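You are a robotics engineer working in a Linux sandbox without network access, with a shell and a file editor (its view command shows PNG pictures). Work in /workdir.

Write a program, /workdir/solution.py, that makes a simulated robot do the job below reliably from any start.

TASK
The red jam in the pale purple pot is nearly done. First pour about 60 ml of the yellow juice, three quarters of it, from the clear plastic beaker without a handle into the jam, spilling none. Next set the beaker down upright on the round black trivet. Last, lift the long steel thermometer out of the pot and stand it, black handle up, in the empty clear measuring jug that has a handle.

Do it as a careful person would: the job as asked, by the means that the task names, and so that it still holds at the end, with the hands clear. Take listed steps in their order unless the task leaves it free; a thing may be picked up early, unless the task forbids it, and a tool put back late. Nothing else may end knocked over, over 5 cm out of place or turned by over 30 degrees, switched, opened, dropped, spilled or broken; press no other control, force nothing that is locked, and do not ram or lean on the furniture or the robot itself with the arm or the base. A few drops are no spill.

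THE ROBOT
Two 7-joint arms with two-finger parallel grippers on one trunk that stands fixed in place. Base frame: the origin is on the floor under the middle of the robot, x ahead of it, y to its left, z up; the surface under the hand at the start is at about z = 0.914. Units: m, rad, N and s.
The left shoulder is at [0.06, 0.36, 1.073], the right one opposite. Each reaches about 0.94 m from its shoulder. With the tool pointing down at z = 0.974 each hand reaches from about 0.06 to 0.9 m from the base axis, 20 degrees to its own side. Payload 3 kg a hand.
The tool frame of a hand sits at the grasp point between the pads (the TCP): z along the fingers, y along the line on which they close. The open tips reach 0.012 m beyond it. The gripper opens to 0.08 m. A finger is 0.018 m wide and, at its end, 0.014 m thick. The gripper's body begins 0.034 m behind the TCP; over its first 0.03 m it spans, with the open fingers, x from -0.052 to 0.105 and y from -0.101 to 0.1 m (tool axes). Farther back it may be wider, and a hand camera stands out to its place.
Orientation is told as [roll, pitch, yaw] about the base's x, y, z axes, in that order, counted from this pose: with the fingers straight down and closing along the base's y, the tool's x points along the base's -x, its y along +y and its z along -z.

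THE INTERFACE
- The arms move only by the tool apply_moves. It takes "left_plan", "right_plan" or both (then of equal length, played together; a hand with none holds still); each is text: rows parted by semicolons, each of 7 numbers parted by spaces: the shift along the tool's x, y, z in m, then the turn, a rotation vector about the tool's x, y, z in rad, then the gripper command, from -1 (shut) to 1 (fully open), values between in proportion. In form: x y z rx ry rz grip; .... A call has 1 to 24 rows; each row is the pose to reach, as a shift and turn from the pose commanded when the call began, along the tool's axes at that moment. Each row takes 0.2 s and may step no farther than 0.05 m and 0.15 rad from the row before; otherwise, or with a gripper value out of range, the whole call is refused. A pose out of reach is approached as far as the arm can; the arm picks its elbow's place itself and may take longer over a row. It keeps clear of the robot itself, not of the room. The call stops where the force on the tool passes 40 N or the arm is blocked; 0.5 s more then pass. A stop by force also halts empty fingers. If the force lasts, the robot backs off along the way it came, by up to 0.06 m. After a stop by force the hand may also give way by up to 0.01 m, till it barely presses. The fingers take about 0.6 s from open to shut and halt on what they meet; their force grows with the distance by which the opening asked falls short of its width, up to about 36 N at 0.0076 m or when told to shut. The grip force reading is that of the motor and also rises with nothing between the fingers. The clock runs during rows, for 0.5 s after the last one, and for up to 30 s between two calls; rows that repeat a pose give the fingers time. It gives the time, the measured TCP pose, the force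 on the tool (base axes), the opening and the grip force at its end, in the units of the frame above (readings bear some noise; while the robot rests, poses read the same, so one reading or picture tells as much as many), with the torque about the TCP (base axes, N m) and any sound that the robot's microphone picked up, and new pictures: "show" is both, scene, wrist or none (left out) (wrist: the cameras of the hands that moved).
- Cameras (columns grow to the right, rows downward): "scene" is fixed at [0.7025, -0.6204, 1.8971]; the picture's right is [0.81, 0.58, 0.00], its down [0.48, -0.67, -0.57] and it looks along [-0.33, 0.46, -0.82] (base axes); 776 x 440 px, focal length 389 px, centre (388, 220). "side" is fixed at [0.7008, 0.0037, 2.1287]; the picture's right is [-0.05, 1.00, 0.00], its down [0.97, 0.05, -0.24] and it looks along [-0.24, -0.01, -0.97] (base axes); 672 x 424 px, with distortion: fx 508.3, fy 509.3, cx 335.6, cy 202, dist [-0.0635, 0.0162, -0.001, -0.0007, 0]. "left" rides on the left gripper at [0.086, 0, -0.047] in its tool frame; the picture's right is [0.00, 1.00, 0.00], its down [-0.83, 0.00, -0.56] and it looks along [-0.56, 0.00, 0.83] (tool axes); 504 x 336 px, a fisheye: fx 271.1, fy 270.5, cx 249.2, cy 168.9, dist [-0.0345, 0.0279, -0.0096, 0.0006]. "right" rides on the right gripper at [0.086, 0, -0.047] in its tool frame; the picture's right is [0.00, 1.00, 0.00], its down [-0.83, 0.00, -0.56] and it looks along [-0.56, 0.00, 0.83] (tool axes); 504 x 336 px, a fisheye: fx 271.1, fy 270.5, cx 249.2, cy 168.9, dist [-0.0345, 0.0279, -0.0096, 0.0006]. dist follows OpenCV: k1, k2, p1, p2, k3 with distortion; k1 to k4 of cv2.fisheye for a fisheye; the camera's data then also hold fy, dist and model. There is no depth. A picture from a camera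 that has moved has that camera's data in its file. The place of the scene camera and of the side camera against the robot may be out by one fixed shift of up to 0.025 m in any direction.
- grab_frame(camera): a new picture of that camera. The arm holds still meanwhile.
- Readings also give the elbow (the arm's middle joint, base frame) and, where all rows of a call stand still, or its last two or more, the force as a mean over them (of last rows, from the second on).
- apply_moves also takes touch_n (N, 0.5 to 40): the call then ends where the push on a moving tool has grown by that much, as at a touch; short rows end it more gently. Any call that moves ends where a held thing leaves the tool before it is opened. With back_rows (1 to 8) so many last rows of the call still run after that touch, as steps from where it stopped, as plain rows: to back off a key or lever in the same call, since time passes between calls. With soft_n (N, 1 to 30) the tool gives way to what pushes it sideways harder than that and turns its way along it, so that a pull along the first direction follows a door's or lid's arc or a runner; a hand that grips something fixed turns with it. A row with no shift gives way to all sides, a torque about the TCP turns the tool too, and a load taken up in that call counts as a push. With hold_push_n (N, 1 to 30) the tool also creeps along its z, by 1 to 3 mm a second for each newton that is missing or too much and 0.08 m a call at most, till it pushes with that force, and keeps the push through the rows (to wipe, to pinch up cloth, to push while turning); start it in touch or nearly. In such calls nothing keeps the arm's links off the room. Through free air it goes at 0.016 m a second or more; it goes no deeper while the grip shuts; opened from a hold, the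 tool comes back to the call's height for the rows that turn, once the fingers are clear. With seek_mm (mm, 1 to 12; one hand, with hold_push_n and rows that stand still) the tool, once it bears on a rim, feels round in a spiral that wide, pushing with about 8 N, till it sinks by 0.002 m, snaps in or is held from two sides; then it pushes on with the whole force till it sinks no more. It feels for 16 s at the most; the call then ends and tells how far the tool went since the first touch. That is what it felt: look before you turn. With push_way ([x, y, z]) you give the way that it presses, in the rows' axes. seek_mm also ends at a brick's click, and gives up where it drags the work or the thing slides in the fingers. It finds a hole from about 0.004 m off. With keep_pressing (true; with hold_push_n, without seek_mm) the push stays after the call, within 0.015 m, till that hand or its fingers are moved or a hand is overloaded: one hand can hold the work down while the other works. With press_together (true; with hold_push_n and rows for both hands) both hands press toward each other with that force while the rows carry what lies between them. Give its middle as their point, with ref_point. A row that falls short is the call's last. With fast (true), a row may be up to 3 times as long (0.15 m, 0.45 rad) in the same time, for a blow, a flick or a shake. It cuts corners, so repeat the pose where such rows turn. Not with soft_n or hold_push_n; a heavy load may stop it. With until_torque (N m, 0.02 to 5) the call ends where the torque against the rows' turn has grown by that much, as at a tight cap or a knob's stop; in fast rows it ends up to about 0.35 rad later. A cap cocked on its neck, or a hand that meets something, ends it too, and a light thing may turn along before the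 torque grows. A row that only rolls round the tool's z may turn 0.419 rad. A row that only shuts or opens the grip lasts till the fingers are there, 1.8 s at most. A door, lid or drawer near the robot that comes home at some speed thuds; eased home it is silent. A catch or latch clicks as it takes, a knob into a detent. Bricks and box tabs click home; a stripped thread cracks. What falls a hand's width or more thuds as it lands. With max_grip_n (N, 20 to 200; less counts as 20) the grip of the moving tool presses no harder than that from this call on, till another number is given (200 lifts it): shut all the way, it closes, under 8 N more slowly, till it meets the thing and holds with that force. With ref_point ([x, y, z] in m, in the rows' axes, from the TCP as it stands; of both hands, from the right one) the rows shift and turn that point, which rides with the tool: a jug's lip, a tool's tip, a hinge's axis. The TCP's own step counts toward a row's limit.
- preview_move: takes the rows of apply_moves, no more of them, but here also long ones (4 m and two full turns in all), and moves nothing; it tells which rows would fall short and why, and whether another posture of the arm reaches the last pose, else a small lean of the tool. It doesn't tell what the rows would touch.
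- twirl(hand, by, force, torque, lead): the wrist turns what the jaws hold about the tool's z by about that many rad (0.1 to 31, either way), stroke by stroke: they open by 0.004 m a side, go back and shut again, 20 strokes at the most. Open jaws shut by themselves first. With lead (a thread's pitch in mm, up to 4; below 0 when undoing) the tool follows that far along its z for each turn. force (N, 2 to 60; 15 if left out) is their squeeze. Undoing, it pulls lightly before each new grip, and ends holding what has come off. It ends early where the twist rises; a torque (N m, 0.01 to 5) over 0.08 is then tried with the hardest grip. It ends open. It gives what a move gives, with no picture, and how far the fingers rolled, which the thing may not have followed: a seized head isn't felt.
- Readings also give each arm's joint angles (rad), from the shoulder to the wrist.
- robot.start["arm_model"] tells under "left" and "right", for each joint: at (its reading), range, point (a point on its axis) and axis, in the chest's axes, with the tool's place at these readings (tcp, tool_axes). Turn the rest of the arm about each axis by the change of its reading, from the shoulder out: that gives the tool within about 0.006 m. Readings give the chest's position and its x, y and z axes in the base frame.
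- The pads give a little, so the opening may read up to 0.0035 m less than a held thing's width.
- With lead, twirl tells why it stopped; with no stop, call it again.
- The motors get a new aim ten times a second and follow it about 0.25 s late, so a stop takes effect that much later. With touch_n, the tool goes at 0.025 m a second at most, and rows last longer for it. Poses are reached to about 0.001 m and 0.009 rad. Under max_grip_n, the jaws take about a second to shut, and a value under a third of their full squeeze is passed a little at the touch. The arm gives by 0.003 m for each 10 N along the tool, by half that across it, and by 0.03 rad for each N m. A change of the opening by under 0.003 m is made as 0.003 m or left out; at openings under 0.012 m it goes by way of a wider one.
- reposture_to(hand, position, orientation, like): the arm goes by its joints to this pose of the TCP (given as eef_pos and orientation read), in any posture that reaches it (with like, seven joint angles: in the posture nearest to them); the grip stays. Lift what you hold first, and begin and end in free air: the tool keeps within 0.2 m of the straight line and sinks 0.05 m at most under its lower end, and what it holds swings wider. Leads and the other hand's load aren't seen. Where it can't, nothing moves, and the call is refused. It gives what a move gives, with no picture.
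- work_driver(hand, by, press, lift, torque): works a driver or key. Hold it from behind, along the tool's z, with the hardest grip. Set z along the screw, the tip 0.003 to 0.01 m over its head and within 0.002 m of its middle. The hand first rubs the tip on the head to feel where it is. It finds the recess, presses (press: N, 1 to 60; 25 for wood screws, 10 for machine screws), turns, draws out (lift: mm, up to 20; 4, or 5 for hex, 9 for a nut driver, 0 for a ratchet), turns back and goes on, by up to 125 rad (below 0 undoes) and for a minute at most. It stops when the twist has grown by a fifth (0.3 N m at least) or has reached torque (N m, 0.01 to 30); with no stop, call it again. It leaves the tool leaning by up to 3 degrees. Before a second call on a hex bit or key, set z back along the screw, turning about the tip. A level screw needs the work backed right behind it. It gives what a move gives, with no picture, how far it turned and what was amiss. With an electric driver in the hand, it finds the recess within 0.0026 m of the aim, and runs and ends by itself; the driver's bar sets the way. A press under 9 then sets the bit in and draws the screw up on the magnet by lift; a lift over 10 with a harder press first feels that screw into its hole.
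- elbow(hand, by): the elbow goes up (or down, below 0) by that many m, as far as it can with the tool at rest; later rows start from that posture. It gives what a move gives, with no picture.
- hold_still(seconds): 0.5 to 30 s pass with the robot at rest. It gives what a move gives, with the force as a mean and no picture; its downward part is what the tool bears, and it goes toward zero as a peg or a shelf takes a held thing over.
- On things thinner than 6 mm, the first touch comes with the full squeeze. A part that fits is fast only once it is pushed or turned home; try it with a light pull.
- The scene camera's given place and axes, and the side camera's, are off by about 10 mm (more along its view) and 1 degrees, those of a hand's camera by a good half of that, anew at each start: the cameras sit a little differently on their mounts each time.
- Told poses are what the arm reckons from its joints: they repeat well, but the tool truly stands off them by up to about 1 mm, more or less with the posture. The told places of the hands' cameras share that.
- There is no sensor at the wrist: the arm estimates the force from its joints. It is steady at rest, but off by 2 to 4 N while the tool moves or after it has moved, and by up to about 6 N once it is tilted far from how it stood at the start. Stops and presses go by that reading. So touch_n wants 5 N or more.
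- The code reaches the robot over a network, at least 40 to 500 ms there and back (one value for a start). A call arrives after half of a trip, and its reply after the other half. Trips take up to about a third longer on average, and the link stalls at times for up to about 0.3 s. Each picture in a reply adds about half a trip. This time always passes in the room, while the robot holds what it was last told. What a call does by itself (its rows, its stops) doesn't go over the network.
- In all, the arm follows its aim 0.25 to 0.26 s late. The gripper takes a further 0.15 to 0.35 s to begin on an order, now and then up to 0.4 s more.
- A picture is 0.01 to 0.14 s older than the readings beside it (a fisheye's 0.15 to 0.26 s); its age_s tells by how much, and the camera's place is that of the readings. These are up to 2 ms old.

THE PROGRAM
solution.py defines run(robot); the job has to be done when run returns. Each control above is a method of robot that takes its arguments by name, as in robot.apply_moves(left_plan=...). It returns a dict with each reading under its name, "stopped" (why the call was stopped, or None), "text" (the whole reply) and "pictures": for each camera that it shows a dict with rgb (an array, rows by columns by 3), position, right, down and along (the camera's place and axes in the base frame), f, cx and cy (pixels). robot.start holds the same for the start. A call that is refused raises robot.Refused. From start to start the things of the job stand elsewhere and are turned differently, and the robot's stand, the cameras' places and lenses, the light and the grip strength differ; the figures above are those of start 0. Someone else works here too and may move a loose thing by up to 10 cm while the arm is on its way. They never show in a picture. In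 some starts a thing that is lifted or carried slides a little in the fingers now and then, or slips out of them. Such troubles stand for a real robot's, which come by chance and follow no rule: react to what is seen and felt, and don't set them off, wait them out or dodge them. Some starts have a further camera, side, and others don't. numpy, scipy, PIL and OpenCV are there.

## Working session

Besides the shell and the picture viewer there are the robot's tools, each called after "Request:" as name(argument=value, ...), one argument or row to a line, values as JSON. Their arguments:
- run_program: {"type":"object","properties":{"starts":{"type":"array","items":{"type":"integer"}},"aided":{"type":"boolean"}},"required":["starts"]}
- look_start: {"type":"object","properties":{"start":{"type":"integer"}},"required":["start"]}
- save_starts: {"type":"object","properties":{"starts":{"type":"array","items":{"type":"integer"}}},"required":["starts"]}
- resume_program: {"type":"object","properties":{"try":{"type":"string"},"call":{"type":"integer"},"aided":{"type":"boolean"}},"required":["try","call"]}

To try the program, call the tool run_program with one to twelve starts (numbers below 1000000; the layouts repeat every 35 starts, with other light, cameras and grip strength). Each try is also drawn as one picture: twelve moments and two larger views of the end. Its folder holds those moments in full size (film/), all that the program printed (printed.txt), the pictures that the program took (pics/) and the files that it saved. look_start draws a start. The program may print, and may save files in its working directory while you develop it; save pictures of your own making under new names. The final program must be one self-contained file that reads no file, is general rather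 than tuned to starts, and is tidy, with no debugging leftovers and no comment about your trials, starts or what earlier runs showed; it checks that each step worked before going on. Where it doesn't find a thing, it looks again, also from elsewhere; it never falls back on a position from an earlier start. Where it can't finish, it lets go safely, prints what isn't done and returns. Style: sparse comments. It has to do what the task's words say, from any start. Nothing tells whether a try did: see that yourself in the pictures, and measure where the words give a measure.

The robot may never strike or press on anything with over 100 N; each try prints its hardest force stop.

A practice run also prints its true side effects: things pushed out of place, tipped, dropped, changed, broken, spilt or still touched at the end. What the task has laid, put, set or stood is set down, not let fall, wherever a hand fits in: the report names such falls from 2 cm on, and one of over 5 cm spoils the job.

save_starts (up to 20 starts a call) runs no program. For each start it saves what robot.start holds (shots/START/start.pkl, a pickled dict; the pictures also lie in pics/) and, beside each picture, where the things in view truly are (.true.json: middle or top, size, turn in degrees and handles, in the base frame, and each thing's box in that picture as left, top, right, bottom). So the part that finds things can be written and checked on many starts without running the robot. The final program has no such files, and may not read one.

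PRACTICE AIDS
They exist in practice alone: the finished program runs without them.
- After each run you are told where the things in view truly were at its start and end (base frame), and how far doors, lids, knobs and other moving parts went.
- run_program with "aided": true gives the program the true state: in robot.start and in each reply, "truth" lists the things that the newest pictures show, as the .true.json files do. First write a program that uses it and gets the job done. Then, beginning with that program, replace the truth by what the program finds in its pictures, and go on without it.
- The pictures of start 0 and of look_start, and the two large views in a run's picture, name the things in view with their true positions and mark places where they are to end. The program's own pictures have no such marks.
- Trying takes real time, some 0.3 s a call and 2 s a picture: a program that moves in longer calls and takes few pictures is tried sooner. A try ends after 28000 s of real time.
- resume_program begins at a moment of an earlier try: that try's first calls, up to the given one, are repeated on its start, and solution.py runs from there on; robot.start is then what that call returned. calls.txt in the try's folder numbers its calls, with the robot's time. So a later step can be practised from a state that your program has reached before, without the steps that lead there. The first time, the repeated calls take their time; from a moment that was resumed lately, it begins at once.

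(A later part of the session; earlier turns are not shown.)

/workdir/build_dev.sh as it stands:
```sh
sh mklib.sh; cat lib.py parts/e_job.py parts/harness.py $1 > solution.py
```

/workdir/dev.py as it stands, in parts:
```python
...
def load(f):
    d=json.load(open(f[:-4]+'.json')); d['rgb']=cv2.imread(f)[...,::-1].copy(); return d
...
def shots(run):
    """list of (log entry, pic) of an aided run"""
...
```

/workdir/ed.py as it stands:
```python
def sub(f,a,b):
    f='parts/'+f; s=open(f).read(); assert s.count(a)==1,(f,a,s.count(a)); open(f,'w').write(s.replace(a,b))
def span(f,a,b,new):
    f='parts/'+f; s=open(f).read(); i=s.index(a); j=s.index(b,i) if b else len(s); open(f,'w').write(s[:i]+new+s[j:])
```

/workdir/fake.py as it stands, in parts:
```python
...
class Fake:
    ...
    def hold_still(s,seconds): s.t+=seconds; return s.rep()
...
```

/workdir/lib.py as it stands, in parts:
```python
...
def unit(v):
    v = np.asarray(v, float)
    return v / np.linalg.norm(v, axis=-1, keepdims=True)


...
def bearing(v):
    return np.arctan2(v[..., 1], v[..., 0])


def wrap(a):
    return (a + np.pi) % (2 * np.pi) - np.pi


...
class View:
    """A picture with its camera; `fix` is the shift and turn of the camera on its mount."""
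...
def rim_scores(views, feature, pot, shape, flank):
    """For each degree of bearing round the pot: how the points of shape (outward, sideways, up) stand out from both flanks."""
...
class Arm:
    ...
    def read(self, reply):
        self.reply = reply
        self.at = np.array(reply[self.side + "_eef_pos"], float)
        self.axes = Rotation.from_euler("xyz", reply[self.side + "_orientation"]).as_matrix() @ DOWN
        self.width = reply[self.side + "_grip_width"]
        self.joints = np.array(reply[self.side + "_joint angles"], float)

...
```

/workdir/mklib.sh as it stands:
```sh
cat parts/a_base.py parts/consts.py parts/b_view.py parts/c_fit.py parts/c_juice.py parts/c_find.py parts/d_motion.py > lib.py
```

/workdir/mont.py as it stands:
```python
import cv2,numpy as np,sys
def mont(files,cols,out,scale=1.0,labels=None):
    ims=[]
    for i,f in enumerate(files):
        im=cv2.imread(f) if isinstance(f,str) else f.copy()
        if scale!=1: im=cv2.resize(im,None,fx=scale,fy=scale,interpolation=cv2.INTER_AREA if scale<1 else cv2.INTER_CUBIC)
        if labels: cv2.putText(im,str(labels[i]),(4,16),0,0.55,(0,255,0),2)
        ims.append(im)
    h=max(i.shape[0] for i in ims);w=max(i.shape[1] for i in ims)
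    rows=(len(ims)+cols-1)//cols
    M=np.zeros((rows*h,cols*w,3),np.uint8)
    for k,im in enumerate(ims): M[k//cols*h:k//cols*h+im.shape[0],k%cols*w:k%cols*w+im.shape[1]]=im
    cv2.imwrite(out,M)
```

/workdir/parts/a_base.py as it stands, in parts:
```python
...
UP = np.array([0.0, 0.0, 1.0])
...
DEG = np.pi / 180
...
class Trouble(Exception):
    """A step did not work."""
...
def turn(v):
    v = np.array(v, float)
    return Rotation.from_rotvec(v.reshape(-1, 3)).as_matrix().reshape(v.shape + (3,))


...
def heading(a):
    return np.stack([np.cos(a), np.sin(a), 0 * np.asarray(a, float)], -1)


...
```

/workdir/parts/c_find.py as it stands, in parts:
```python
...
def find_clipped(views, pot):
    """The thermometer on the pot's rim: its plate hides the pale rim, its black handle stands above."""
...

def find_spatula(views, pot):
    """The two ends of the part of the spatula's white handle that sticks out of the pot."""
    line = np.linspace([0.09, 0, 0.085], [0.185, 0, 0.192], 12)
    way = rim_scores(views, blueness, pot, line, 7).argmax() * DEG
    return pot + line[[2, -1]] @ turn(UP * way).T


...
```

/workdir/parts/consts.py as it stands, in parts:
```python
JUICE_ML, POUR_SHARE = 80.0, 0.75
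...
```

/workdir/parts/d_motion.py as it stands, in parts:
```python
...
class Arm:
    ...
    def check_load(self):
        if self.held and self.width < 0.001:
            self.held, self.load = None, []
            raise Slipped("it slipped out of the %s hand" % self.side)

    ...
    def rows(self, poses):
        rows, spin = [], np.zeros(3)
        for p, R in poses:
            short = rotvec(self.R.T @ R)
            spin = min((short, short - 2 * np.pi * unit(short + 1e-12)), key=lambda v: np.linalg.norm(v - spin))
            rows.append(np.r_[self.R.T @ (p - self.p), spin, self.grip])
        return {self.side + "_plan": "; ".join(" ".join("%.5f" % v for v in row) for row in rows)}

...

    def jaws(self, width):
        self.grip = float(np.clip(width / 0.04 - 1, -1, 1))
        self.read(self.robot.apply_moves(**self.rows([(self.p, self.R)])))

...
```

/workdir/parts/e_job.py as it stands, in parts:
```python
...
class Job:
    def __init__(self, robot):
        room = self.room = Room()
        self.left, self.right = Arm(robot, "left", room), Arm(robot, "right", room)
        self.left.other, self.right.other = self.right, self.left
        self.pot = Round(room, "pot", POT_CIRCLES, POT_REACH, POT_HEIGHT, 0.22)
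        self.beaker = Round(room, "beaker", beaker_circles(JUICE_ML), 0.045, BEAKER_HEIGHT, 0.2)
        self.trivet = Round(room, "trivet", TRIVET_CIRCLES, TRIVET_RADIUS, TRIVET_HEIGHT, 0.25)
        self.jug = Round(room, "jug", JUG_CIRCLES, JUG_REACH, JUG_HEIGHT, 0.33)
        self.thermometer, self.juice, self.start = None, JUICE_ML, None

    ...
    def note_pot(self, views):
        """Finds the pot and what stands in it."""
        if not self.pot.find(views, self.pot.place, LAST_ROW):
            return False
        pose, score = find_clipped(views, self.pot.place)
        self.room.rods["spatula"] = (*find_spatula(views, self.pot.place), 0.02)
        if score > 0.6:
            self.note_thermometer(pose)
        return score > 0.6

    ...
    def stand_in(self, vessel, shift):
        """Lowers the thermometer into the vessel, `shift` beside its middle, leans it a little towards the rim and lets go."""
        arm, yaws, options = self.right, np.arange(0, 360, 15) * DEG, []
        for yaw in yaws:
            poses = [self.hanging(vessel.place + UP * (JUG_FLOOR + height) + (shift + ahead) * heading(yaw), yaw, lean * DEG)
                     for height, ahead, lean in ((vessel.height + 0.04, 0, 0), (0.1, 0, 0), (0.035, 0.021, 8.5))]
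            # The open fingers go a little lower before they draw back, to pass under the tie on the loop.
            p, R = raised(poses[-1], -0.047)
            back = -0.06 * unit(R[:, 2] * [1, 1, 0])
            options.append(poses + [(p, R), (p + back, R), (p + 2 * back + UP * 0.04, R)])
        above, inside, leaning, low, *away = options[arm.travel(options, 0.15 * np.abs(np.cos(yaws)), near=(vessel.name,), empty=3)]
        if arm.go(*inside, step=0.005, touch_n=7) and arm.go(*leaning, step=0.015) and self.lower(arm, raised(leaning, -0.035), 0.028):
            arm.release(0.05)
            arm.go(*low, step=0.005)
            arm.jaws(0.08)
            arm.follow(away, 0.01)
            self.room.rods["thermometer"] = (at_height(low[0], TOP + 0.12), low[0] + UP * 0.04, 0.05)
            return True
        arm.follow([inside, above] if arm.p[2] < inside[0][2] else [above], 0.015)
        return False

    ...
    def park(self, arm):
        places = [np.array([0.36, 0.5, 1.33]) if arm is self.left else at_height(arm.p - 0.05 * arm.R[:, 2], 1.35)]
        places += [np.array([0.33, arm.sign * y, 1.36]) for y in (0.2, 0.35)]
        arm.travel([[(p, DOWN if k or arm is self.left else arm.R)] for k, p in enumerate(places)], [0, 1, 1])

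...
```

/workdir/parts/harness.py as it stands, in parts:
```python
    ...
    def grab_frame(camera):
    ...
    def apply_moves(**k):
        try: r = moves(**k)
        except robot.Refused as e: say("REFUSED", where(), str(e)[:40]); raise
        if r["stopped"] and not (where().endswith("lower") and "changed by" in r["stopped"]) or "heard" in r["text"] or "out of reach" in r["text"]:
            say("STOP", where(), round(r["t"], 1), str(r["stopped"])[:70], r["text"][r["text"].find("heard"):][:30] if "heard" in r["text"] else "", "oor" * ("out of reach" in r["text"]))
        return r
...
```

```bash
cd /workdir; cat > t36.py <<'E'
import dev,pickle,numpy as np,sys,glob,os
src=open('lib.py').read()+open('parts/e_job.py').read()
import types; S=types.ModuleType('S'); exec(src,S.__dict__)
line = np.linspace([0.09, 0, 0.085], [0.185, 0, 0.192], 12)
seen=set()
for r in sorted(glob.glob('runs/0[12]*'))[::-1]:
    run=os.path.basename(r); n=int(run.split('start')[1])%35
    if n in seen or run<'013': continue
    try: L=dev.shots(run)
    except Exception: continue
    if len(L)<12 or 'dotted spatula' not in L[10]['truth']: continue
    seen.add(n)
    fx={e['side']:np.array(e['fix']) for e in L}
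    pot=np.array(L[10]['truth']['jam pot']['centre']); pot[2]=S.TOP
    tw=S.bearing(np.array(L[10]['truth']['dotted spatula']['centre'])-pot)
    out=[run,round(tw/S.DEG)]
    for tag in('survey','inspect_thermometer','over_pot'):
        views=[S.View(dev.load(e['file']),fx[e['side']]) for e in L if e['tag'].endswith(tag)]
        if not views: continue
        sc=S.rim_scores(views,S.blueness,pot,line,7); w=sc.argmax()
        rest=np.roll(sc,-w)[20:-20].max()
        out+=['|',round(S.wrap(w*S.DEG-tw)/S.DEG),round(float(sc.max()),2),round(float(rest),2)]
    print(*out)
E
python3 t36.py
```

```text
023_start165 -69 | 0 1.37 0.08 | 0 0.67 0.14 | 0 0.17 0.05
023_start164 -158 | -1 1.17 0.25 | 31 0.23 0.21
023_start163 0 | 0 1.88 0.2 | 0 0.73 0.08 | 0 0.44 0.19
023_start162 24 | 0 1.43 0.15 | 1 0.71 0.07 | 0 0.46 0.13
023_start161 122 | 1 0.9 0.15 | 1 0.43 0.16 | 1 0.23 0.17
023_start160 106 | 0 1.16 0.09 | 1 0.35 0.16 | 0 0.26 0.1
023_start159 179 | 0 0.76 0.38 | -125 0.11 0.04 | 0 0.27 0.14
023_start158 15 | -1 1.25 0.58 | 0 0.72 0.1 | -1 0.41 0.22
023_start156 -164 | -1 1.48 0.31 | -126 0.1 0.02 | -2 0.37 0.3
023_start141 -170 | 0 1.02 0.15 | -127 0.09 0.01 | 59 0.2 0.19
022_start157 115 | 0 0.91 0.19 | -125 0.2 0.04 | 0 0.37 0.15
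022_start154 9 | 1 1.69 0.31 | 1 0.64 0.07 | 0 0.43 0.12
022_start151 -75 | 0 1.37 0.23 | 0 0.42 0.16 | 1 0.22 0.15
022_start0 -160 | -1 1.25 0.21 | -126 0.08 0.02 | 34 0.09 0.07
019_start155 -159 | -1 1.18 0.23 | -1 0.15 0.1 | 61 0.18 0.12
019_start153 106 | 0 0.67 0.12 | 1 0.32 0.18 | 0 0.23 0.07
019_start152 -163 | 0 1.08 0.17 | 0 0.37 0.08 | 41 0.16 0.07
019_start149 -156 | -1 0.76 0.1 | -126 0.08 0.04 | 61 0.07 0.05
015_start150 111 | 0 1.16 0.16 | -127 0.21 0.19 | 0 0.23 0.05
015_start148 107 | 0 0.99 0.12 | 0 0.34 0.16 | 0 0.24 0.09
015_start147 110 | 0 1.03 0.24 | -127 0.18 0.16 | 0 0.17 0.12
015_start146 169 | -1 0.9 0.2 | 0 0.3 0.13 | 77 0.14 0.1
014_start145 -165 | -1 0.85 0.09 | 36 0.09 0.06
014_start144 117 | 0 0.95 0.15 | 0 0.3 0.15
014_start143 110 | 1 0.96 0.19 | 0 0.14 0.04
014_start142 -160 | -1 1.39 0.22 | 68 0.29 0.22
```

```bash
cd /workdir; grep -l "REFUSED\|Refused" runs/*/printed.txt; for r in 015_start150 019_start153; do echo == $r; sed -n '/    def tip/,/    def lower/p' runs/$r/solution.py; done; sed -n '/    def follow/,/    def go/p' runs/015_start150/solution.py
```

```text
runs/019_start0/printed.txt
runs/019_start141/printed.txt
runs/019_start154/printed.txt
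runs/023_start162/printed.txt
runs/023_start164/printed.txt
runs/023_start165/printed.txt
== 015_start150
        def tip(start, end, spin):
            if not arm.follow([arm.carrying(*tipped(lip, way, lean)) for lean in np.linspace(start, end, 7)], 0.03, spin):
                raise Trouble("the beaker couldn't be tipped")

        self.read_juice(20)
        if self.start is None:
            self.start = self.juice
        keep = self.start * (1 - POUR_SHARE)
        lean, bias, spare = 45 * DEG, 0.0, 1
        for _ in range(5):
            if self.juice < keep + 3:
                break
            first, last = tip_angle(self.juice) + bias - 3 * DEG, tip_angle(keep + spare) + bias
            tip(lean, first, 0.06)
            tip(first, last, 0.015)
            self.juice, lean = keep + spare, 52 * DEG
            arm.rest(2.5)
            tip(last, lean, 0.06)
            self.read_juice(20)
            bias, spare = np.clip(last - tip_angle(self.juice), -5 * DEG, 5 * DEG), 0
        if abs(self.juice - keep) > 8:
            raise Trouble("%.0f ml were poured" % (self.start - self.juice))

    def lower(self, arm, pose, slack):
== 019_start153
    def tip(self, spout, start, end, spin=0.06):
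        arm = self.left
        if not arm.follow([arm.carrying(*tipped(*spout, lean)) for lean in np.linspace(start, end, 7)], spin=spin):
            raise Trouble("the beaker couldn't be tipped")

    def over_pot(self):
        """Brings the beaker over the jam and leans it, not yet pouring. Gives the point for its lip and the way it leans."""
        arm, pot = self.left, self.pot
        for _ in range(4):
            towards = bearing(arm.chain.point[0] - pot.place)
            spatula = np.linspace(0.025, 0.12, 10)[:, None] * heading(bearing(self.room.rods["spatula"][0] - pot.place))
            plans = [(shift + UP * h, way) for way in np.arange(0, 360, 15) * DEG
                     for shift in [np.zeros(3), *ring(np.zeros(3), 0.035, 8)] for h in (0.06, 0.085, 0.12)]
            costs = [4 * p[2] + 4 * np.hypot(*p[:2]) + 0.1 * (1 - np.cos(way - towards))
                     + 15 * max(0.045 - apart(p + 0.02 * heading(way), spatula.T).min(), 0) for p, way in plans]
            spouts = [(pot.place + UP * POT_HEIGHT + p, way) for p, way in plans]
            options = [[arm.carrying(*tipped(*spout, lean)) for lean in (CARRY_LEAN, READ_LEAN, 65 * DEG, 85 * DEG)] for spout in spouts]
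            spout = spouts[arm.travel(options, costs, keep=90)]
            self.tip(spout, CARRY_LEAN, READ_LEAN)
            views = [arm.look(), arm.other.look()]
            if pot.stays(views, 0.012):
                return spout
            self.tip(spout, READ_LEAN, CARRY_LEAN)
            if not self.note_pot(views):
                self.find_pot(arm.other)
        raise Trouble("the pot doesn't stay in its place")

    def pour(self):
        if not self.left.held:
            self.take_beaker()
        spout = self.over_pot()
        self.read_juice(20)
        if self.start is None:
            self.start = self.juice
        keep = self.start * (1 - POUR_SHARE)
        lean, bias, spare = READ_LEAN, 0.0, 1
        for _ in range(5):
            if self.juice < keep + 3:
                break
            first, last = tip_angle(self.juice) + bias - 3 * DEG, tip_angle(keep + spare) + bias
            self.tip(spout, lean, first)
            self.tip(spout, first, last, 0.015)
            self.juice, lean = keep + spare, 52 * DEG
            self.left.rest(2.5)
            self.tip(spout, last, lean)
            self.read_juice(20)
            bias, spare = np.clip(last - tip_angle(self.juice), -5 * DEG, 5 * DEG), 0
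        self.tip(spout, lean, CARRY_LEAN)
        if abs(self.juice - keep) > 8:
            raise Trouble("%.0f ml were poured" % (self.start - self.juice))

    def lower(self, arm, pose, slack):
    def follow(self, poses, step=0.04, spin=0.13, **options):
        """Goes through the poses, easing in and out; tells whether the hand got to the end."""
        poses = [(self.p, self.R)] + list(poses)
        effort = [max(np.linalg.norm(b[0] - a[0]) / step, np.linalg.norm(rotvec(b[1] @ a[1].T)) / spin) + 1e-6
                  for a, b in zip(poses, poses[1:])]
        run = np.r_[0, np.cumsum(effort)]
        rows, share = [], 0.0
        while share < run[-1] - 1e-9:
            share = min(run[-1], share + min(1.0, 0.4 + 0.5 * share, 0.4 + 0.4 * (run[-1] - share)))
            k = min(np.searchsorted(run, share) - 1, len(effort) - 1)
            p, R = between(poses[k], poses[k + 1], [(share - run[k]) / effort[k]])
            rows.append((p[0], R[0]))
        for part in np.array_split(np.arange(len(rows)), -(-len(rows) // 23)):
            self.read(self.robot.apply_moves(**self.rows([rows[i] for i in part]), **options))
            p, R = rows[part[-1]]
            short = self.reply["stopped"] or "out of reach" in self.reply["text"] or np.linalg.norm(self.at - p) > 0.015
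            self.p, self.R = (self.at, self.axes) if short else (p, R)
            self.check_load()
            if short:
                return False
        return True

    def go(self, p, R=None, **options):
```

```bash
cd /workdir; for r in $(grep -l "REFUSED\|Refused" runs/*/printed.txt); do d=$(dirname $r); echo == $d; grep -o "ml [0-9.]* [0-9.]*\|REFUSED[^;]*\|poured [0-9.]*" $r | tr '\n' ' '; echo; awk '$2>88 && $2<135' $d/calls.txt | awk '{printf "%s:%s ", $2, substr($4,1,4)}'; echo; done
```

```text
== runs/019_start0
ml 79.9 0.64 

== runs/019_start141
ml 79.9 0.77 

== runs/019_start154
ml 82.3 0.73 
88.9:hold 89.2:grab 93.3:appl 
== runs/023_start162
ml 78.9 0.85 REFUSED pour/tip the controller broke the call off ml 15.2 0.76 ml 15.3 0.74 ml 15.4 0.77 poured 63.6 ml 15.4 0.65 
94.0:hold 95.2:appl 98.4:hold 101.6:appl 103.3:hold 103.5:grab 106.3:hold 106.6:grab 109.3:hold 109.5:grab 114.5:appl 115.5:prev 119.2:appl 122.9:appl 124.1:hold 124.3:grab 126.4:hold 126.6:grab 129.9:appl 133.8:appl 
== runs/023_start164
ml 79.5 0.76 
89.7:appl 91.0:hold 91.2:grab 92.6:hold 92.9:grab 94.9:hold 95.2:grab 98.8:appl 104.3:appl 111.7:appl 116.5:appl 
== runs/023_start165
ml 79.6 0.74 REFUSED pour/tip the controller broke the call off ml 15.2 0.79 ml 14.9 0.82 ml 15.3 0.80 poured 64.4 ml 15.2 0.47 ml 15.2 0.50 ml 15.1 0.53 
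89.2:appl 90.5:hold 90.8:grab 92.3:hold 92.6:grab 94.7:hold 95.0:grab 98.7:appl 105.9:hold 106.9:appl 110.2:hold 113.4:appl 115.2:hold 115.5:grab 118.4:hold 118.7:grab 121.6:hold 121.9:grab 126.2:appl 127.2:prev 131.4:appl 
```

```bash
cd /workdir
cat runs/023_start158/printed.txt runs/023_start165/printed.txt; python3 - <<'E'
import dev,numpy as np
for r in('023_start158','023_start165'):
  for e in dev.shots(r)[-4:]:
    s=e['truth'].get('jam thermometer')
    print(e['tag'][-30:],round(e['t']),np.round(e['p'],3),np.round(e['R'][:,2],2),s, e['truth']['measuring jug']['centre'],e['file'])
import cv2
ims=[cv2.imread(f) for f in [sorted(__import__('glob').glob(f'runs/{r}/film/*.png'))[-1] for r in('023_start158','023_start165')]]
ims2=[cv2.resize(cv2.imread(dev.shots(r)[-1]['file']),(640,400)) for r in('023_start158','023_start165')]
cv2.imwrite('v/a.png',np.vstack([np.hstack(ims),np.hstack(ims2)]))
E
```

```text
p0.58(0); b0.35(2); t0.56(2); j0.32(1); p0.60(1); clip -108 3.3; b0.40(0); b0.45(1); b0.32(1); w3.0 t56
; p0.23(2); in10; ml 80.6 0.68 z1 s-1; ml 19.9 0.86 z1 s-1; poured 60.7 t97
; t0.57(2); ml 19.9 0.52 z1 s-2; down True 1; b0.40(2); t0.72(2); j0.74(1); p0.47(1); clip -111 2.5; loop [0.8 0.7]; loop [0.8]; w38.3 t160; j0.47(2); down True 2; leaning [0.8] 30/31 (7); end t 202
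p0.53(1); b0.37(1); t0.67(1); j0.40(1); p0.53(1); clip 164 1.7; b0.39(1); b0.47(2); b0.26(1); w4.6 t68
; p0.25(2); in25; ml 79.6 0.74 z-1 s-1; REFUSED pour/tip the controller broke the call off; the r; ml 15.2 0.79 z-2 s0; ml 14.9 0.82 z-2 s0; ml 15.3 0.80 z-2 s0; poured 64.4 t126
; t0.54(1); ml 15.2 0.47 z0 s-1; ml 15.2 0.50 z0 s-1; ml 15.1 0.53 z2 s-3; down True -0; b0.42(2); t0.63(1); j0.55(1); p0.48(1); clip 163 2.2; loop [0.8 0.7]; loop [0.5]; w38.9 t201; j0.50(1); down True 1; leaning [0.2] 25/31 (42); leaning [0.4] 29/31 (13); end t 247
hermometer/inspect_thermometer 141 [ 0.478 -0.222  1.32 ] [-0.04  0.19 -0.98] {'name': 'jam thermometer', 'centre': [0.456, -0.137, 1.08], 'size': [0.07, 0.024, 0.327], 'yaw': 158.0, 'tilt': 8, 'foot_top_z': [0.917, 1.244]} [0.433, -0.564, 0.986] runs/023_start158/pics/120_right.png
d_thermometer/take_thermometer 151 [ 0.426 -0.201  1.204] [ 0.37  0.91 -0.2 ] {'name': 'jam thermometer', 'centre': [0.456, -0.137, 1.08], 'size': [0.07, 0.024, 0.327], 'yaw': 158.0, 'tilt': 8, 'foot_top_z': [0.917, 1.244]} [0.433, -0.564, 0.986] runs/023_start158/pics/126_right.png
stand_thermometer/sight 176 [ 0.36  -0.301  1.326] [ 0.21 -0.79 -0.58] {'name': 'jam thermometer', 'centre': [0.348, -0.268, 1.219], 'size': [0.07, 0.024, 0.327], 'yaw': 15.0, 'tilt': 15, 'foot_top_z': [1.058, 1.381]} [0.433, -0.564, 0.986] runs/023_start158/pics/138_right.png
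stand_thermometer/in_jug 200 [ 0.427 -0.489  1.218] [ 0.   -0.88 -0.48] {'name': 'jam thermometer', 'centre': [0.427, -0.592, 1.065], 'size': [0.07, 0.024, 0.327], 'yaw': 6.0, 'tilt': 31, 'foot_top_z': [0.918, 1.212]} [0.433, -0.564, 0.986] runs/023_start158/pics/152_right.png
d_thermometer/take_thermometer 191 [0.349 0.007 1.237] [-0.65  0.18 -0.74] {'name': 'jam thermometer', 'centre': [0.317, 0.011, 1.08], 'size': [0.07, 0.024, 0.327], 'yaw': 75.0, 'tilt': 8, 'foot_top_z': [0.917, 1.244]} [0.399, -0.458, 0.986] runs/023_start165/pics/139_right.png
stand_thermometer/sight 210 [ 0.403 -0.319  1.386] [-0.   -0.57 -0.82] {'name': 'jam thermometer', 'centre': [0.407, -0.296, 1.275], 'size': [0.07, 0.024, 0.327], 'yaw': -180.0, 'tilt': 15, 'foot_top_z': [1.114, 1.436]} [0.399, -0.458, 0.986] runs/023_start165/pics/148_right.png
stand_thermometer/in_jug 237 [ 0.404 -0.262  1.218] [-0.   -0.85 -0.53] {'name': 'jam thermometer', 'centre': [0.406, -0.395, 1.065], 'size': [0.07, 0.024, 0.327], 'yaw': -163.0, 'tilt': 31, 'foot_top_z': [0.917, 1.212]} [0.399, -0.458, 0.986] runs/023_start165/pics/162_right.png
stand_thermometer/in_jug 245 [ 0.332 -0.419  1.335] [ 0.09 -0.03 -1.  ] {'name': 'jam thermometer', 'centre': [0.406, -0.395, 1.065], 'size': [0.07, 0.024, 0.327], 'yaw': -163.0, 'tilt': 31, 'foot_top_z': [0.917, 1.212]} [0.399, -0.458, 0.986] runs/023_start165/pics/167_right.png
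```

View /workdir/v/a.png

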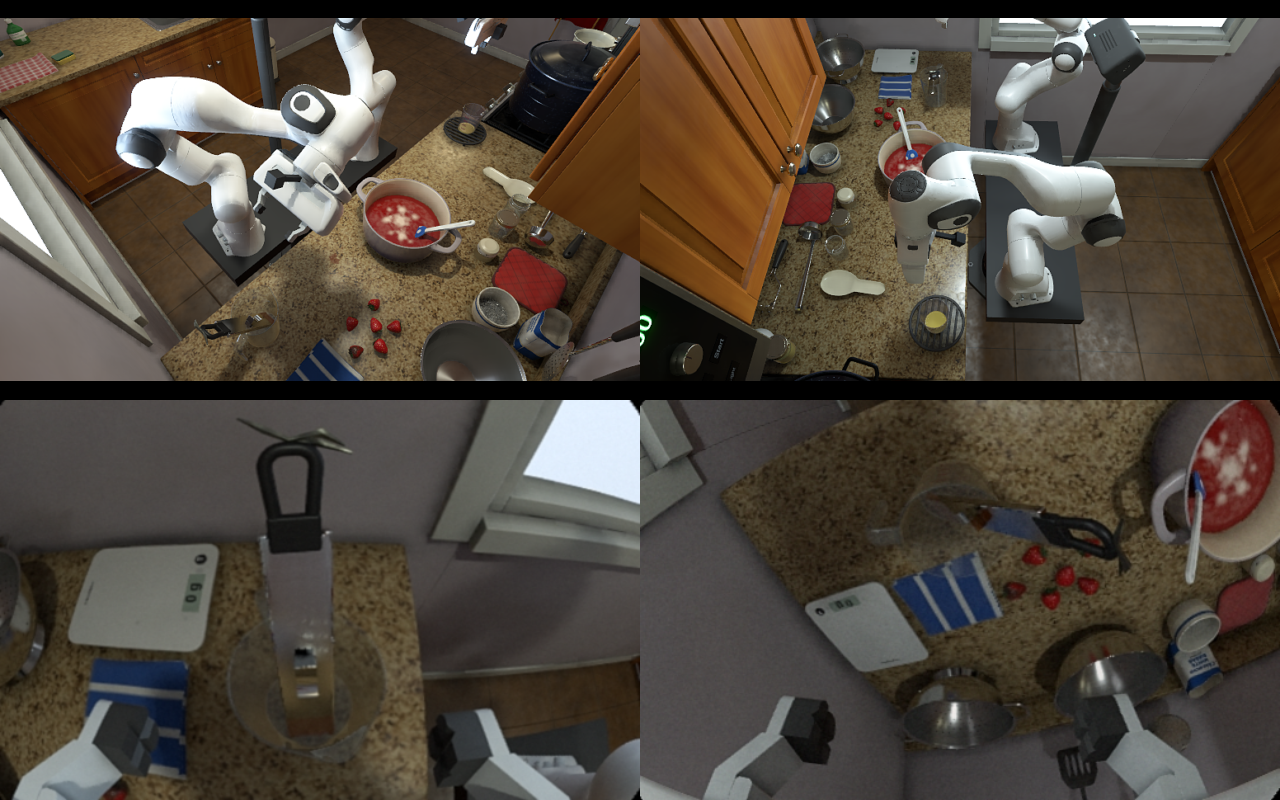

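```bash
cd /workdir; cat > t37.py <<'E'
import dev,pickle,numpy as np,sys,glob,os,re
src=open('lib.py').read()+open('parts/e_job.py').read()
import types; S=types.ModuleType('S'); exec(src,S.__dict__)
for r in sorted(glob.glob('runs/'+sys.argv[1])):
    run=os.path.basename(r)
    try: L=dev.shots(run)
    except Exception: continue
    E=[e for e in L if e['tag'].endswith('in_jug')]
    H=[e for e in L if e['side']=='right' and e['held']]
    if not E or not H: continue
    e,h=E[0],H[-1]; t=e['truth']['jam thermometer']; j=np.array(e['truth']['measuring jug']['centre'])
    held=[np.array(x) for x in h['held']]
    F=e['R']@held[1]   # commanded axes at release
    c=held[0]+held[1]@[-.004,.0058,0]
    err=h['R'].T@(np.array(h['truth']['jam thermometer']['centre'])-h['p'])-c
    lean=S.unit(F[:,2]*[1,1,0]); side=np.cross(S.UP,lean)
    d=np.array(t['centre'])-j
    hd=e['truth']['measuring jug']
    print(run,'tilt',t['tilt'],'away' if lean@e['R'][:,2]>0 else 'toward','slant',round(np.degrees(np.arccos(-held[1][2,2]))),'c along/side',round(1000*d@lean),round(1000*d@side),'err(plate)',np.round(1000*held[1].T@err),'leanaz',round(S.bearing(lean)/S.DEG),'jugyaw',hd['yaw'],'twist',round(S.wrap((t['yaw']*S.DEG-S.bearing(F[:,0]))*2)/2/S.DEG),re.findall(r'down \w+ -?\d+',open(r+'/printed.txt').read())[-1])
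E
python3 t37.py '02*'; python3 t37.py '019*'
```

```text
023_start141 tilt 11 toward slant 80 c along/side 51 -19 err(plate) [-0.  0. -1.] leanaz 91 jugyaw -144.0 twist 0 down True 1
023_start156 tilt 8 toward slant 70 c along/side 32 -14 err(plate) [-0.  0. -2.] leanaz 90 jugyaw 143.0 twist 0 down True 3
023_start158 tilt 31 away slant 70 c along/side 28 -6 err(plate) [ 0.  1. -1.] leanaz -90 jugyaw -66.0 twist 6 down True 2
023_start159 tilt 8 toward slant 70 c along/side 53 -4 err(plate) [ 2.  2. -2.] leanaz 75 jugyaw -125.0 twist 0 down True 2
023_start160 tilt 8 toward slant 60 c along/side 36 -19 err(plate) [-1. -0. -1.] leanaz 89 jugyaw 163.0 twist 0 down True 3
023_start161 tilt 8 toward slant 60 c along/side 26 -5 err(plate) [ 0. -0.  2.] leanaz 90 jugyaw 110.0 twist 1 down True -1
023_start162 tilt 10 toward slant 60 c along/side 28 -12 err(plate) [ 1.  1. -1.] leanaz 90 jugyaw 111.0 twist -5 down True 2
023_start163 tilt 10 toward slant 50 c along/side 28 -5 err(plate) [-0. -1.  0.] leanaz 91 jugyaw 93.0 twist -1 down True 1
023_start165 tilt 31 toward slant 50 c along/side 63 -6 err(plate) [-0. -1. -0.] leanaz 89 jugyaw -106.0 twist 17 down True 1
```

```bash
cd /workdir; cat > p1.py <<'E'
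from ed import *
sub('c_find.py','''def find_spatula(views, pot):
    """The two ends of the part of the spatula's white handle that sticks out of the pot."""
    line = np.linspace([0.09, 0, 0.085], [0.185, 0, 0.192], 12)
    way = rim_scores(views, blueness, pot, line, 7).argmax() * DEG
    return pot + line[[2, -1]] @ turn(UP * way).T
''','''SPATULA = np.linspace([0.09, 0, 0.085], [0.185, 0, 0.192], 12)


def find_spatula(views, pot):
    """The bearing at which the spatula's white handle sticks out of the pot, and how clearly it shows."""
    score = rim_scores(views, blueness, pot, SPATULA, 7)
    return score.argmax() * DEG, score.max()
''')
sub('e_job.py','''        pose, score = find_clipped(views, self.pot.place)
        self.room.rods["spatula"] = (*find_spatula(views, self.pot.place), 0.02)
''','''        way, score = find_spatula(views, self.pot.place)
        if self.spatula is None or score > 0.35:
            self.spatula = way
        self.room.rods["spatula"] = (*(self.pot.place + SPATULA[[2, -1]] @ turn(UP * self.spatula).T), 0.02)
        pose, score = find_clipped(views, self.pot.place)
''')
sub('e_job.py','self.thermometer, self.juice, self.start = None, JUICE_ML, None','self.thermometer, self.spatula, self.juice, self.start = None, None, JUICE_ML, None')
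sub('e_job.py','heading(bearing(self.room.rods["spatula"][0] - pot.place))','heading(self.spatula)')
span('d_motion.py','    def jaws(self, width):',None,'''    def insist(self, call):
        """Repeats a call that goes nowhere till the robot accepts it."""
        for k in range(5):
            try:
                return call(k)
            except self.robot.Refused as refusal:
                reason = refusal
        raise Trouble(str(reason))

    def jaws(self, width):
        self.grip = float(np.clip(width / 0.04 - 1, -1, 1))
        self.read(self.insist(lambda k: self.robot.apply_moves(**self.rows([(self.p, self.R)]))))

    def rest(self, seconds):
        self.read(self.insist(lambda k: self.robot.hold_still(seconds=0.5 if k else seconds)))
        self.check_load()

    def look(self, seconds=0.5):
        self.rest(seconds)
        return View(self.insist(lambda k: self.robot.grab_frame(camera=self.side))["pictures"][self.side], self.fix)
''')
E
python3 p1.py
cat > parts/hook_trace.py <<'E'

def HOOK(G, J, T):
    import traceback
    Job.pour = lambda self: None
    Job.set_beaker_down = lambda self: self.park(self.left)
    def traced(name):
        f = getattr(Arm, name)
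        def g(self, *a, **k):
            r = f(self, *a, **k)
            names = [x.name for x in traceback.extract_stack()]
            if "stand_in" in names and "travel" not in names and self.p[2] < 1.26:
                self.look(); t = T["jam thermometer"]
                print("\n", name, np.round(self.at, 3), "F", np.round(self.reply["right_wrist_force"]), t["centre"], t["tilt"], t["yaw"], end="")
            return r
        setattr(Arm, name, g)
    traced("follow"); traced("jaws")
E
sh build_dev.sh parts/hook_trace.py
```

```text
(no output)
```

Request:
run_program(
  starts=[158,165,141],
  aided=true,
)

```text
start 158: the program ran to its end; ended at 122 s after 92 calls; force stops 0; side effects: none; picture: runs/024_start158/film.png
truly, at the start (base frame, m): measuring beaker middle [0.374, 0.398, 0.965], turned 76.0 degrees; jam pot middle [0.506, -0.008, 0.975], turned 178.0 degrees; trivet top [0.398, 0.604, 0.932], turned -173.0 degrees; jam thermometer middle [0.456, -0.137, 1.08], turned 158.0 degrees; measuring jug top [0.427, -0.551, 0.918], turned -66.0 degrees; thermometer clip middle [0.452, -0.137, 1.024], turned to -7.7 degrees (shut -19.0, open 25.0); jar lid middle [0.745, 0.23, 0.994], turned -80.0 degrees; dotted spatula middle [0.61, 0.019, 1.015], turned -75.0 degrees
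truly, at the end (base frame, m): measuring beaker middle [0.374, 0.398, 0.965], turned 76.0 degrees; jam pot middle [0.506, -0.008, 0.975], turned 178.0 degrees; trivet top [0.398, 0.604, 0.932], turned -173.0 degrees; jam thermometer middle [0.423, -0.594, 1.081], turned 0.0 degrees; measuring jug top [0.427, -0.551, 0.918], turned -66.0 degrees; thermometer clip middle [0.427, -0.578, 1.028], turned to -19.0 degrees (shut -19.0, open 25.0); measuring jug middle [0.433, -0.564, 0.986], turned -66.0 degrees; trivet middle [0.398, 0.604, 0.923], turned -173.0 degrees
truly, parts that move: thermometer clip turns from -19 (shut) to 25 (open) degrees: -7.7 at the start, -19 to -7.7 on the way, -19 at the end; kitchen scale tare button slides from 0 (shut) to 2 (open) mm: -0 at the start, -0 to -0 on the way, -0 at the end
p0.59(0); b0.36(1); t0.56(1); j0.33(0); p0.60(0); clip -108 3.4; j0.71(1); p0.48(0); clip -111 2.4; loop [0.8 0.7]; loop [0.7]; w38.1 t71; j0.47(1); 
 follow [ 0.427 -0.61   1.225] F [ 2. -1. -2.] [0.423, -0.588, 1.116] 8 0.0
 follow [ 0.427 -0.61   1.218] F [ 1. -2. -2.] [0.423, -0.588, 1.109] 8 0.0
 follow [ 0.427 -0.61   1.191] F [ 0. -2. -1.] [0.423, -0.588, 1.081] 8 0.0down True 1; 
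 jaws [ 0.427 -0.61   1.191] F [ 0. -2. -2.] [0.423, -0.594, 1.081] 12 0.0
 follow [ 0.427 -0.61   1.178] F [ 0. -1. -2.] [0.423, -0.594, 1.081] 12 0.0
 jaws [ 0.427 -0.61   1.178] F [ 0. -1. -1.] [0.423, -0.594, 1.081] 12 0.0
 follow [ 0.427 -0.49   1.218] F [-0. -2. -2.] [0.423, -0.594, 1.081] 12 0.0leaning [0.8] 10/12 (10); end t 122

start 165: the program ran to its end; ended at 134 s after 89 calls; force stops 0; side effects: none; picture: runs/024_start165/film.png
truly, at the start (base frame, m): measuring beaker middle [0.35, 0.24, 0.965], turned -90.0 degrees; jam pot middle [0.451, -0.023, 0.975], turned 94.0 degrees; trivet top [0.335, 0.567, 0.932], turned -95.0 degrees; jam thermometer middle [0.317, 0.011, 1.08], turned 75.0 degrees; measuring jug top [0.403, -0.444, 0.918], turned -106.0 degrees; jar lid middle [0.695, 0.23, 0.994], turned -80.0 degrees; dotted spatula middle [0.49, -0.123, 1.015], turned -158.0 degrees; open canning jar middle [0.695, 0.33, 0.956], turned -60.0 degrees; capped canning jar middle [0.695, 0.23, 0.956], turned -80.0 degrees; thermometer clip middle [0.317, 0.015, 1.024], turned to -7.7 degrees (shut -19.0, open 25.0); dial middle [0.705, 0.115, 0.962], turned to 0.0 degrees (shut 0.0, open 355.0); spoon rest middle [0.625, 0.45, 0.928], turned -6.0 degrees; ladle middle [0.795, 0.39, 0.958], turned -87.0 degrees; kitchen timer middle [0.705, 0.115, 0.931], turned -100.0 degrees; strawberry middle [0.56, -0.27, 0.929], turned -90.0 degrees
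truly, at the end (base frame, m): measuring beaker middle [0.35, 0.24, 0.965], turned -90.0 degrees; jam pot middle [0.451, -0.023, 0.975], turned 94.0 degrees; trivet top [0.335, 0.567, 0.932], turned -95.0 degrees; jam thermometer middle [0.404, -0.399, 1.081], turned -174.0 degrees; measuring jug top [0.403, -0.444, 0.918], turned -106.0 degrees; dotted spatula middle [0.49, -0.123, 1.015], turned -157.0 degrees; thermometer clip middle [0.402, -0.416, 1.028], turned to -19.0 degrees (shut -19.0, open 25.0); trivet middle [0.335, 0.567, 0.923], turned -95.0 degrees; measuring jug middle [0.399, -0.458, 0.986], turned -106.0 degrees
truly, parts that move: thermometer clip turns from -19 (shut) to 25 (open) degrees: -7.7 at the start, -19 to -7.7 on the way, -19 at the end; dial turns from 0 (shut) to 355 (open) degrees: 0 at the start, 0 to 0 on the way, 0 at the end
p0.53(1); b0.37(1); t0.67(1); j0.40(1); p0.53(1); clip 164 1.7; j0.55(1); p0.50(0); clip 164 2.3; loop [0.7 0.7]; loop [0.5]; w38.6 t83; j0.50(0); 
 follow [ 0.403 -0.381  1.226] F [-0. -4. -0.] [0.406, -0.405, 1.116] 8 179.0
 follow [ 0.403 -0.381  1.218] F [ 0. -3. -1.] [0.406, -0.405, 1.109] 8 179.0
 follow [ 0.403 -0.381  1.191] F [-1. -3. -1.] [0.406, -0.405, 1.082] 8 179.0down True 1; 
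 jaws [ 0.403 -0.381  1.191] F [-1. -2. -1.] [0.404, -0.399, 1.081] 12 -174.0
 follow [ 0.403 -0.381  1.179] F [-1. -3. -0.] [0.404, -0.399, 1.081] 12 -174.0
 jaws [ 0.403 -0.381  1.179] F [-1. -3. -1.] [0.404, -0.399, 1.081] 12 -174.0
 follow [ 0.403 -0.261  1.218] F [-1. -3. -1.] [0.404, -0.399, 1.081] 12 -174.0leaning [0.7] 12/12 (7); end t 134

start 141: the program ran to its end; ended at 138 s after 91 calls; force stops 0; side effects: none; picture: runs/024_start141/film.png
truly, at the start (base frame, m): measuring beaker middle [0.42, 0.203, 0.965], turned 87.0 degrees; jam pot middle [0.43, -0.078, 0.975], turned -7.0 degrees; trivet top [0.381, 0.389, 0.932], turned 33.0 degrees; jam thermometer middle [0.491, 0.047, 1.08], turned -27.0 degrees; measuring jug top [0.429, -0.484, 0.918], turned -145.0 degrees; thermometer clip middle [0.495, 0.046, 1.024], turned to -7.7 degrees (shut -19.0, open 25.0); dotted spatula middle [0.324, -0.096, 1.015], turned 100.0 degrees; jar lid middle [0.745, 0.13, 0.994], turned -80.0 degrees; trivet middle [0.381, 0.389, 0.923], turned 33.0 degrees; capped canning jar middle [0.745, 0.13, 0.956], turned -80.0 degrees; open canning jar middle [0.745, 0.23, 0.956], turned -60.0 degrees
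truly, at the end (base frame, m): measuring beaker middle [0.42, 0.203, 0.965], turned 87.0 degrees; jam pot middle [0.43, -0.078, 0.975], turned -7.0 degrees; trivet top [0.381, 0.389, 0.932], turned 33.0 degrees; jam thermometer middle [0.434, -0.44, 1.078], turned -179.0 degrees; measuring jug top [0.429, -0.484, 0.918], turned -145.0 degrees; thermometer clip middle [0.431, -0.46, 1.027], turned to -19.0 degrees (shut -19.0, open 25.0); dotted spatula middle [0.324, -0.096, 1.015], turned 101.0 degrees; trivet middle [0.381, 0.389, 0.923], turned 33.0 degrees; canning pot lid middle [0.603, 0.838, 1.225], turned -76.0 degrees; measuring jug middle [0.417, -0.493, 0.986], turned -145.0 degrees
truly, parts that move: thermometer clip turns from -19 (shut) to 25 (open) degrees: -7.7 at the start, -19 to -7.7 on the way, -19 at the end; dial turns from 0 (shut) to 355 (open) degrees: 0 at the start, 0 to 0 on the way, 0 at the end
p0.54(1); b0.42(2); t0.65(1); j0.41(1); p0.54(1); clip 63 3.4; j0.73(1); p0.34(2); clip 63 2.3; loop [0.8 0.7]; loop [0.6]; w38.7 t84; j0.32(2); 
 follow [ 0.429 -0.422  1.225] F [ 0. -0.  1.] [0.433, -0.447, 1.116] 8 180.0
 follow [ 0.429 -0.422  1.217] F [-0.  0.  2.] [0.433, -0.448, 1.108] 8 180.0
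 follow [ 0.428 -0.421  1.191] F [-0.  1.  1.] [0.433, -0.447, 1.081] 8 180.0down True 1; 
 jaws [ 0.428 -0.421  1.19 ] F [-0.  0.  0.] [0.433, -0.44, 1.079] 16 -179.0
 follow [ 0.428 -0.422  1.178] F [-1. -0.  1.] [0.434, -0.44, 1.078] 16 -179.0
 jaws [ 0.428 -0.422  1.178] F [-1.  0.  1.] [0.434, -0.44, 1.078] 16 -179.0
 follow [ 0.427 -0.302  1.218] F [-1. -0.  0.] [0.434, -0.44, 1.078] 16 -179.0leaning [0.7] 16/16 (8); end t 138
```

```bash
cd /workdir
grep -h -o "STOP[^;]*\|stopped[^;]*" runs/010_start0/printed.txt | head; cat > p2.py <<'E'
from ed import *
sub('e_job.py','(0.035, 0.021, 8.5)','(0.035, 0.028, 7.3)')
E
python3 p2.py
cat > parts/hook_therm.py <<'E'

def HOOK(G, J, T):
    Job.pour = lambda self: None
    Job.set_beaker_down = lambda self: self.park(self.left)
E
sh build_dev.sh parts/hook_therm.py; grep -n "left the\|leaves\|slip" -i runs/010_start0/printed.txt | head -5
```

```text
stopped in row 13 (left hand): the held thing left the tool
10:stopped in row 13 (left hand): the held thing left the tool; the commanded pose is now the measured one
```

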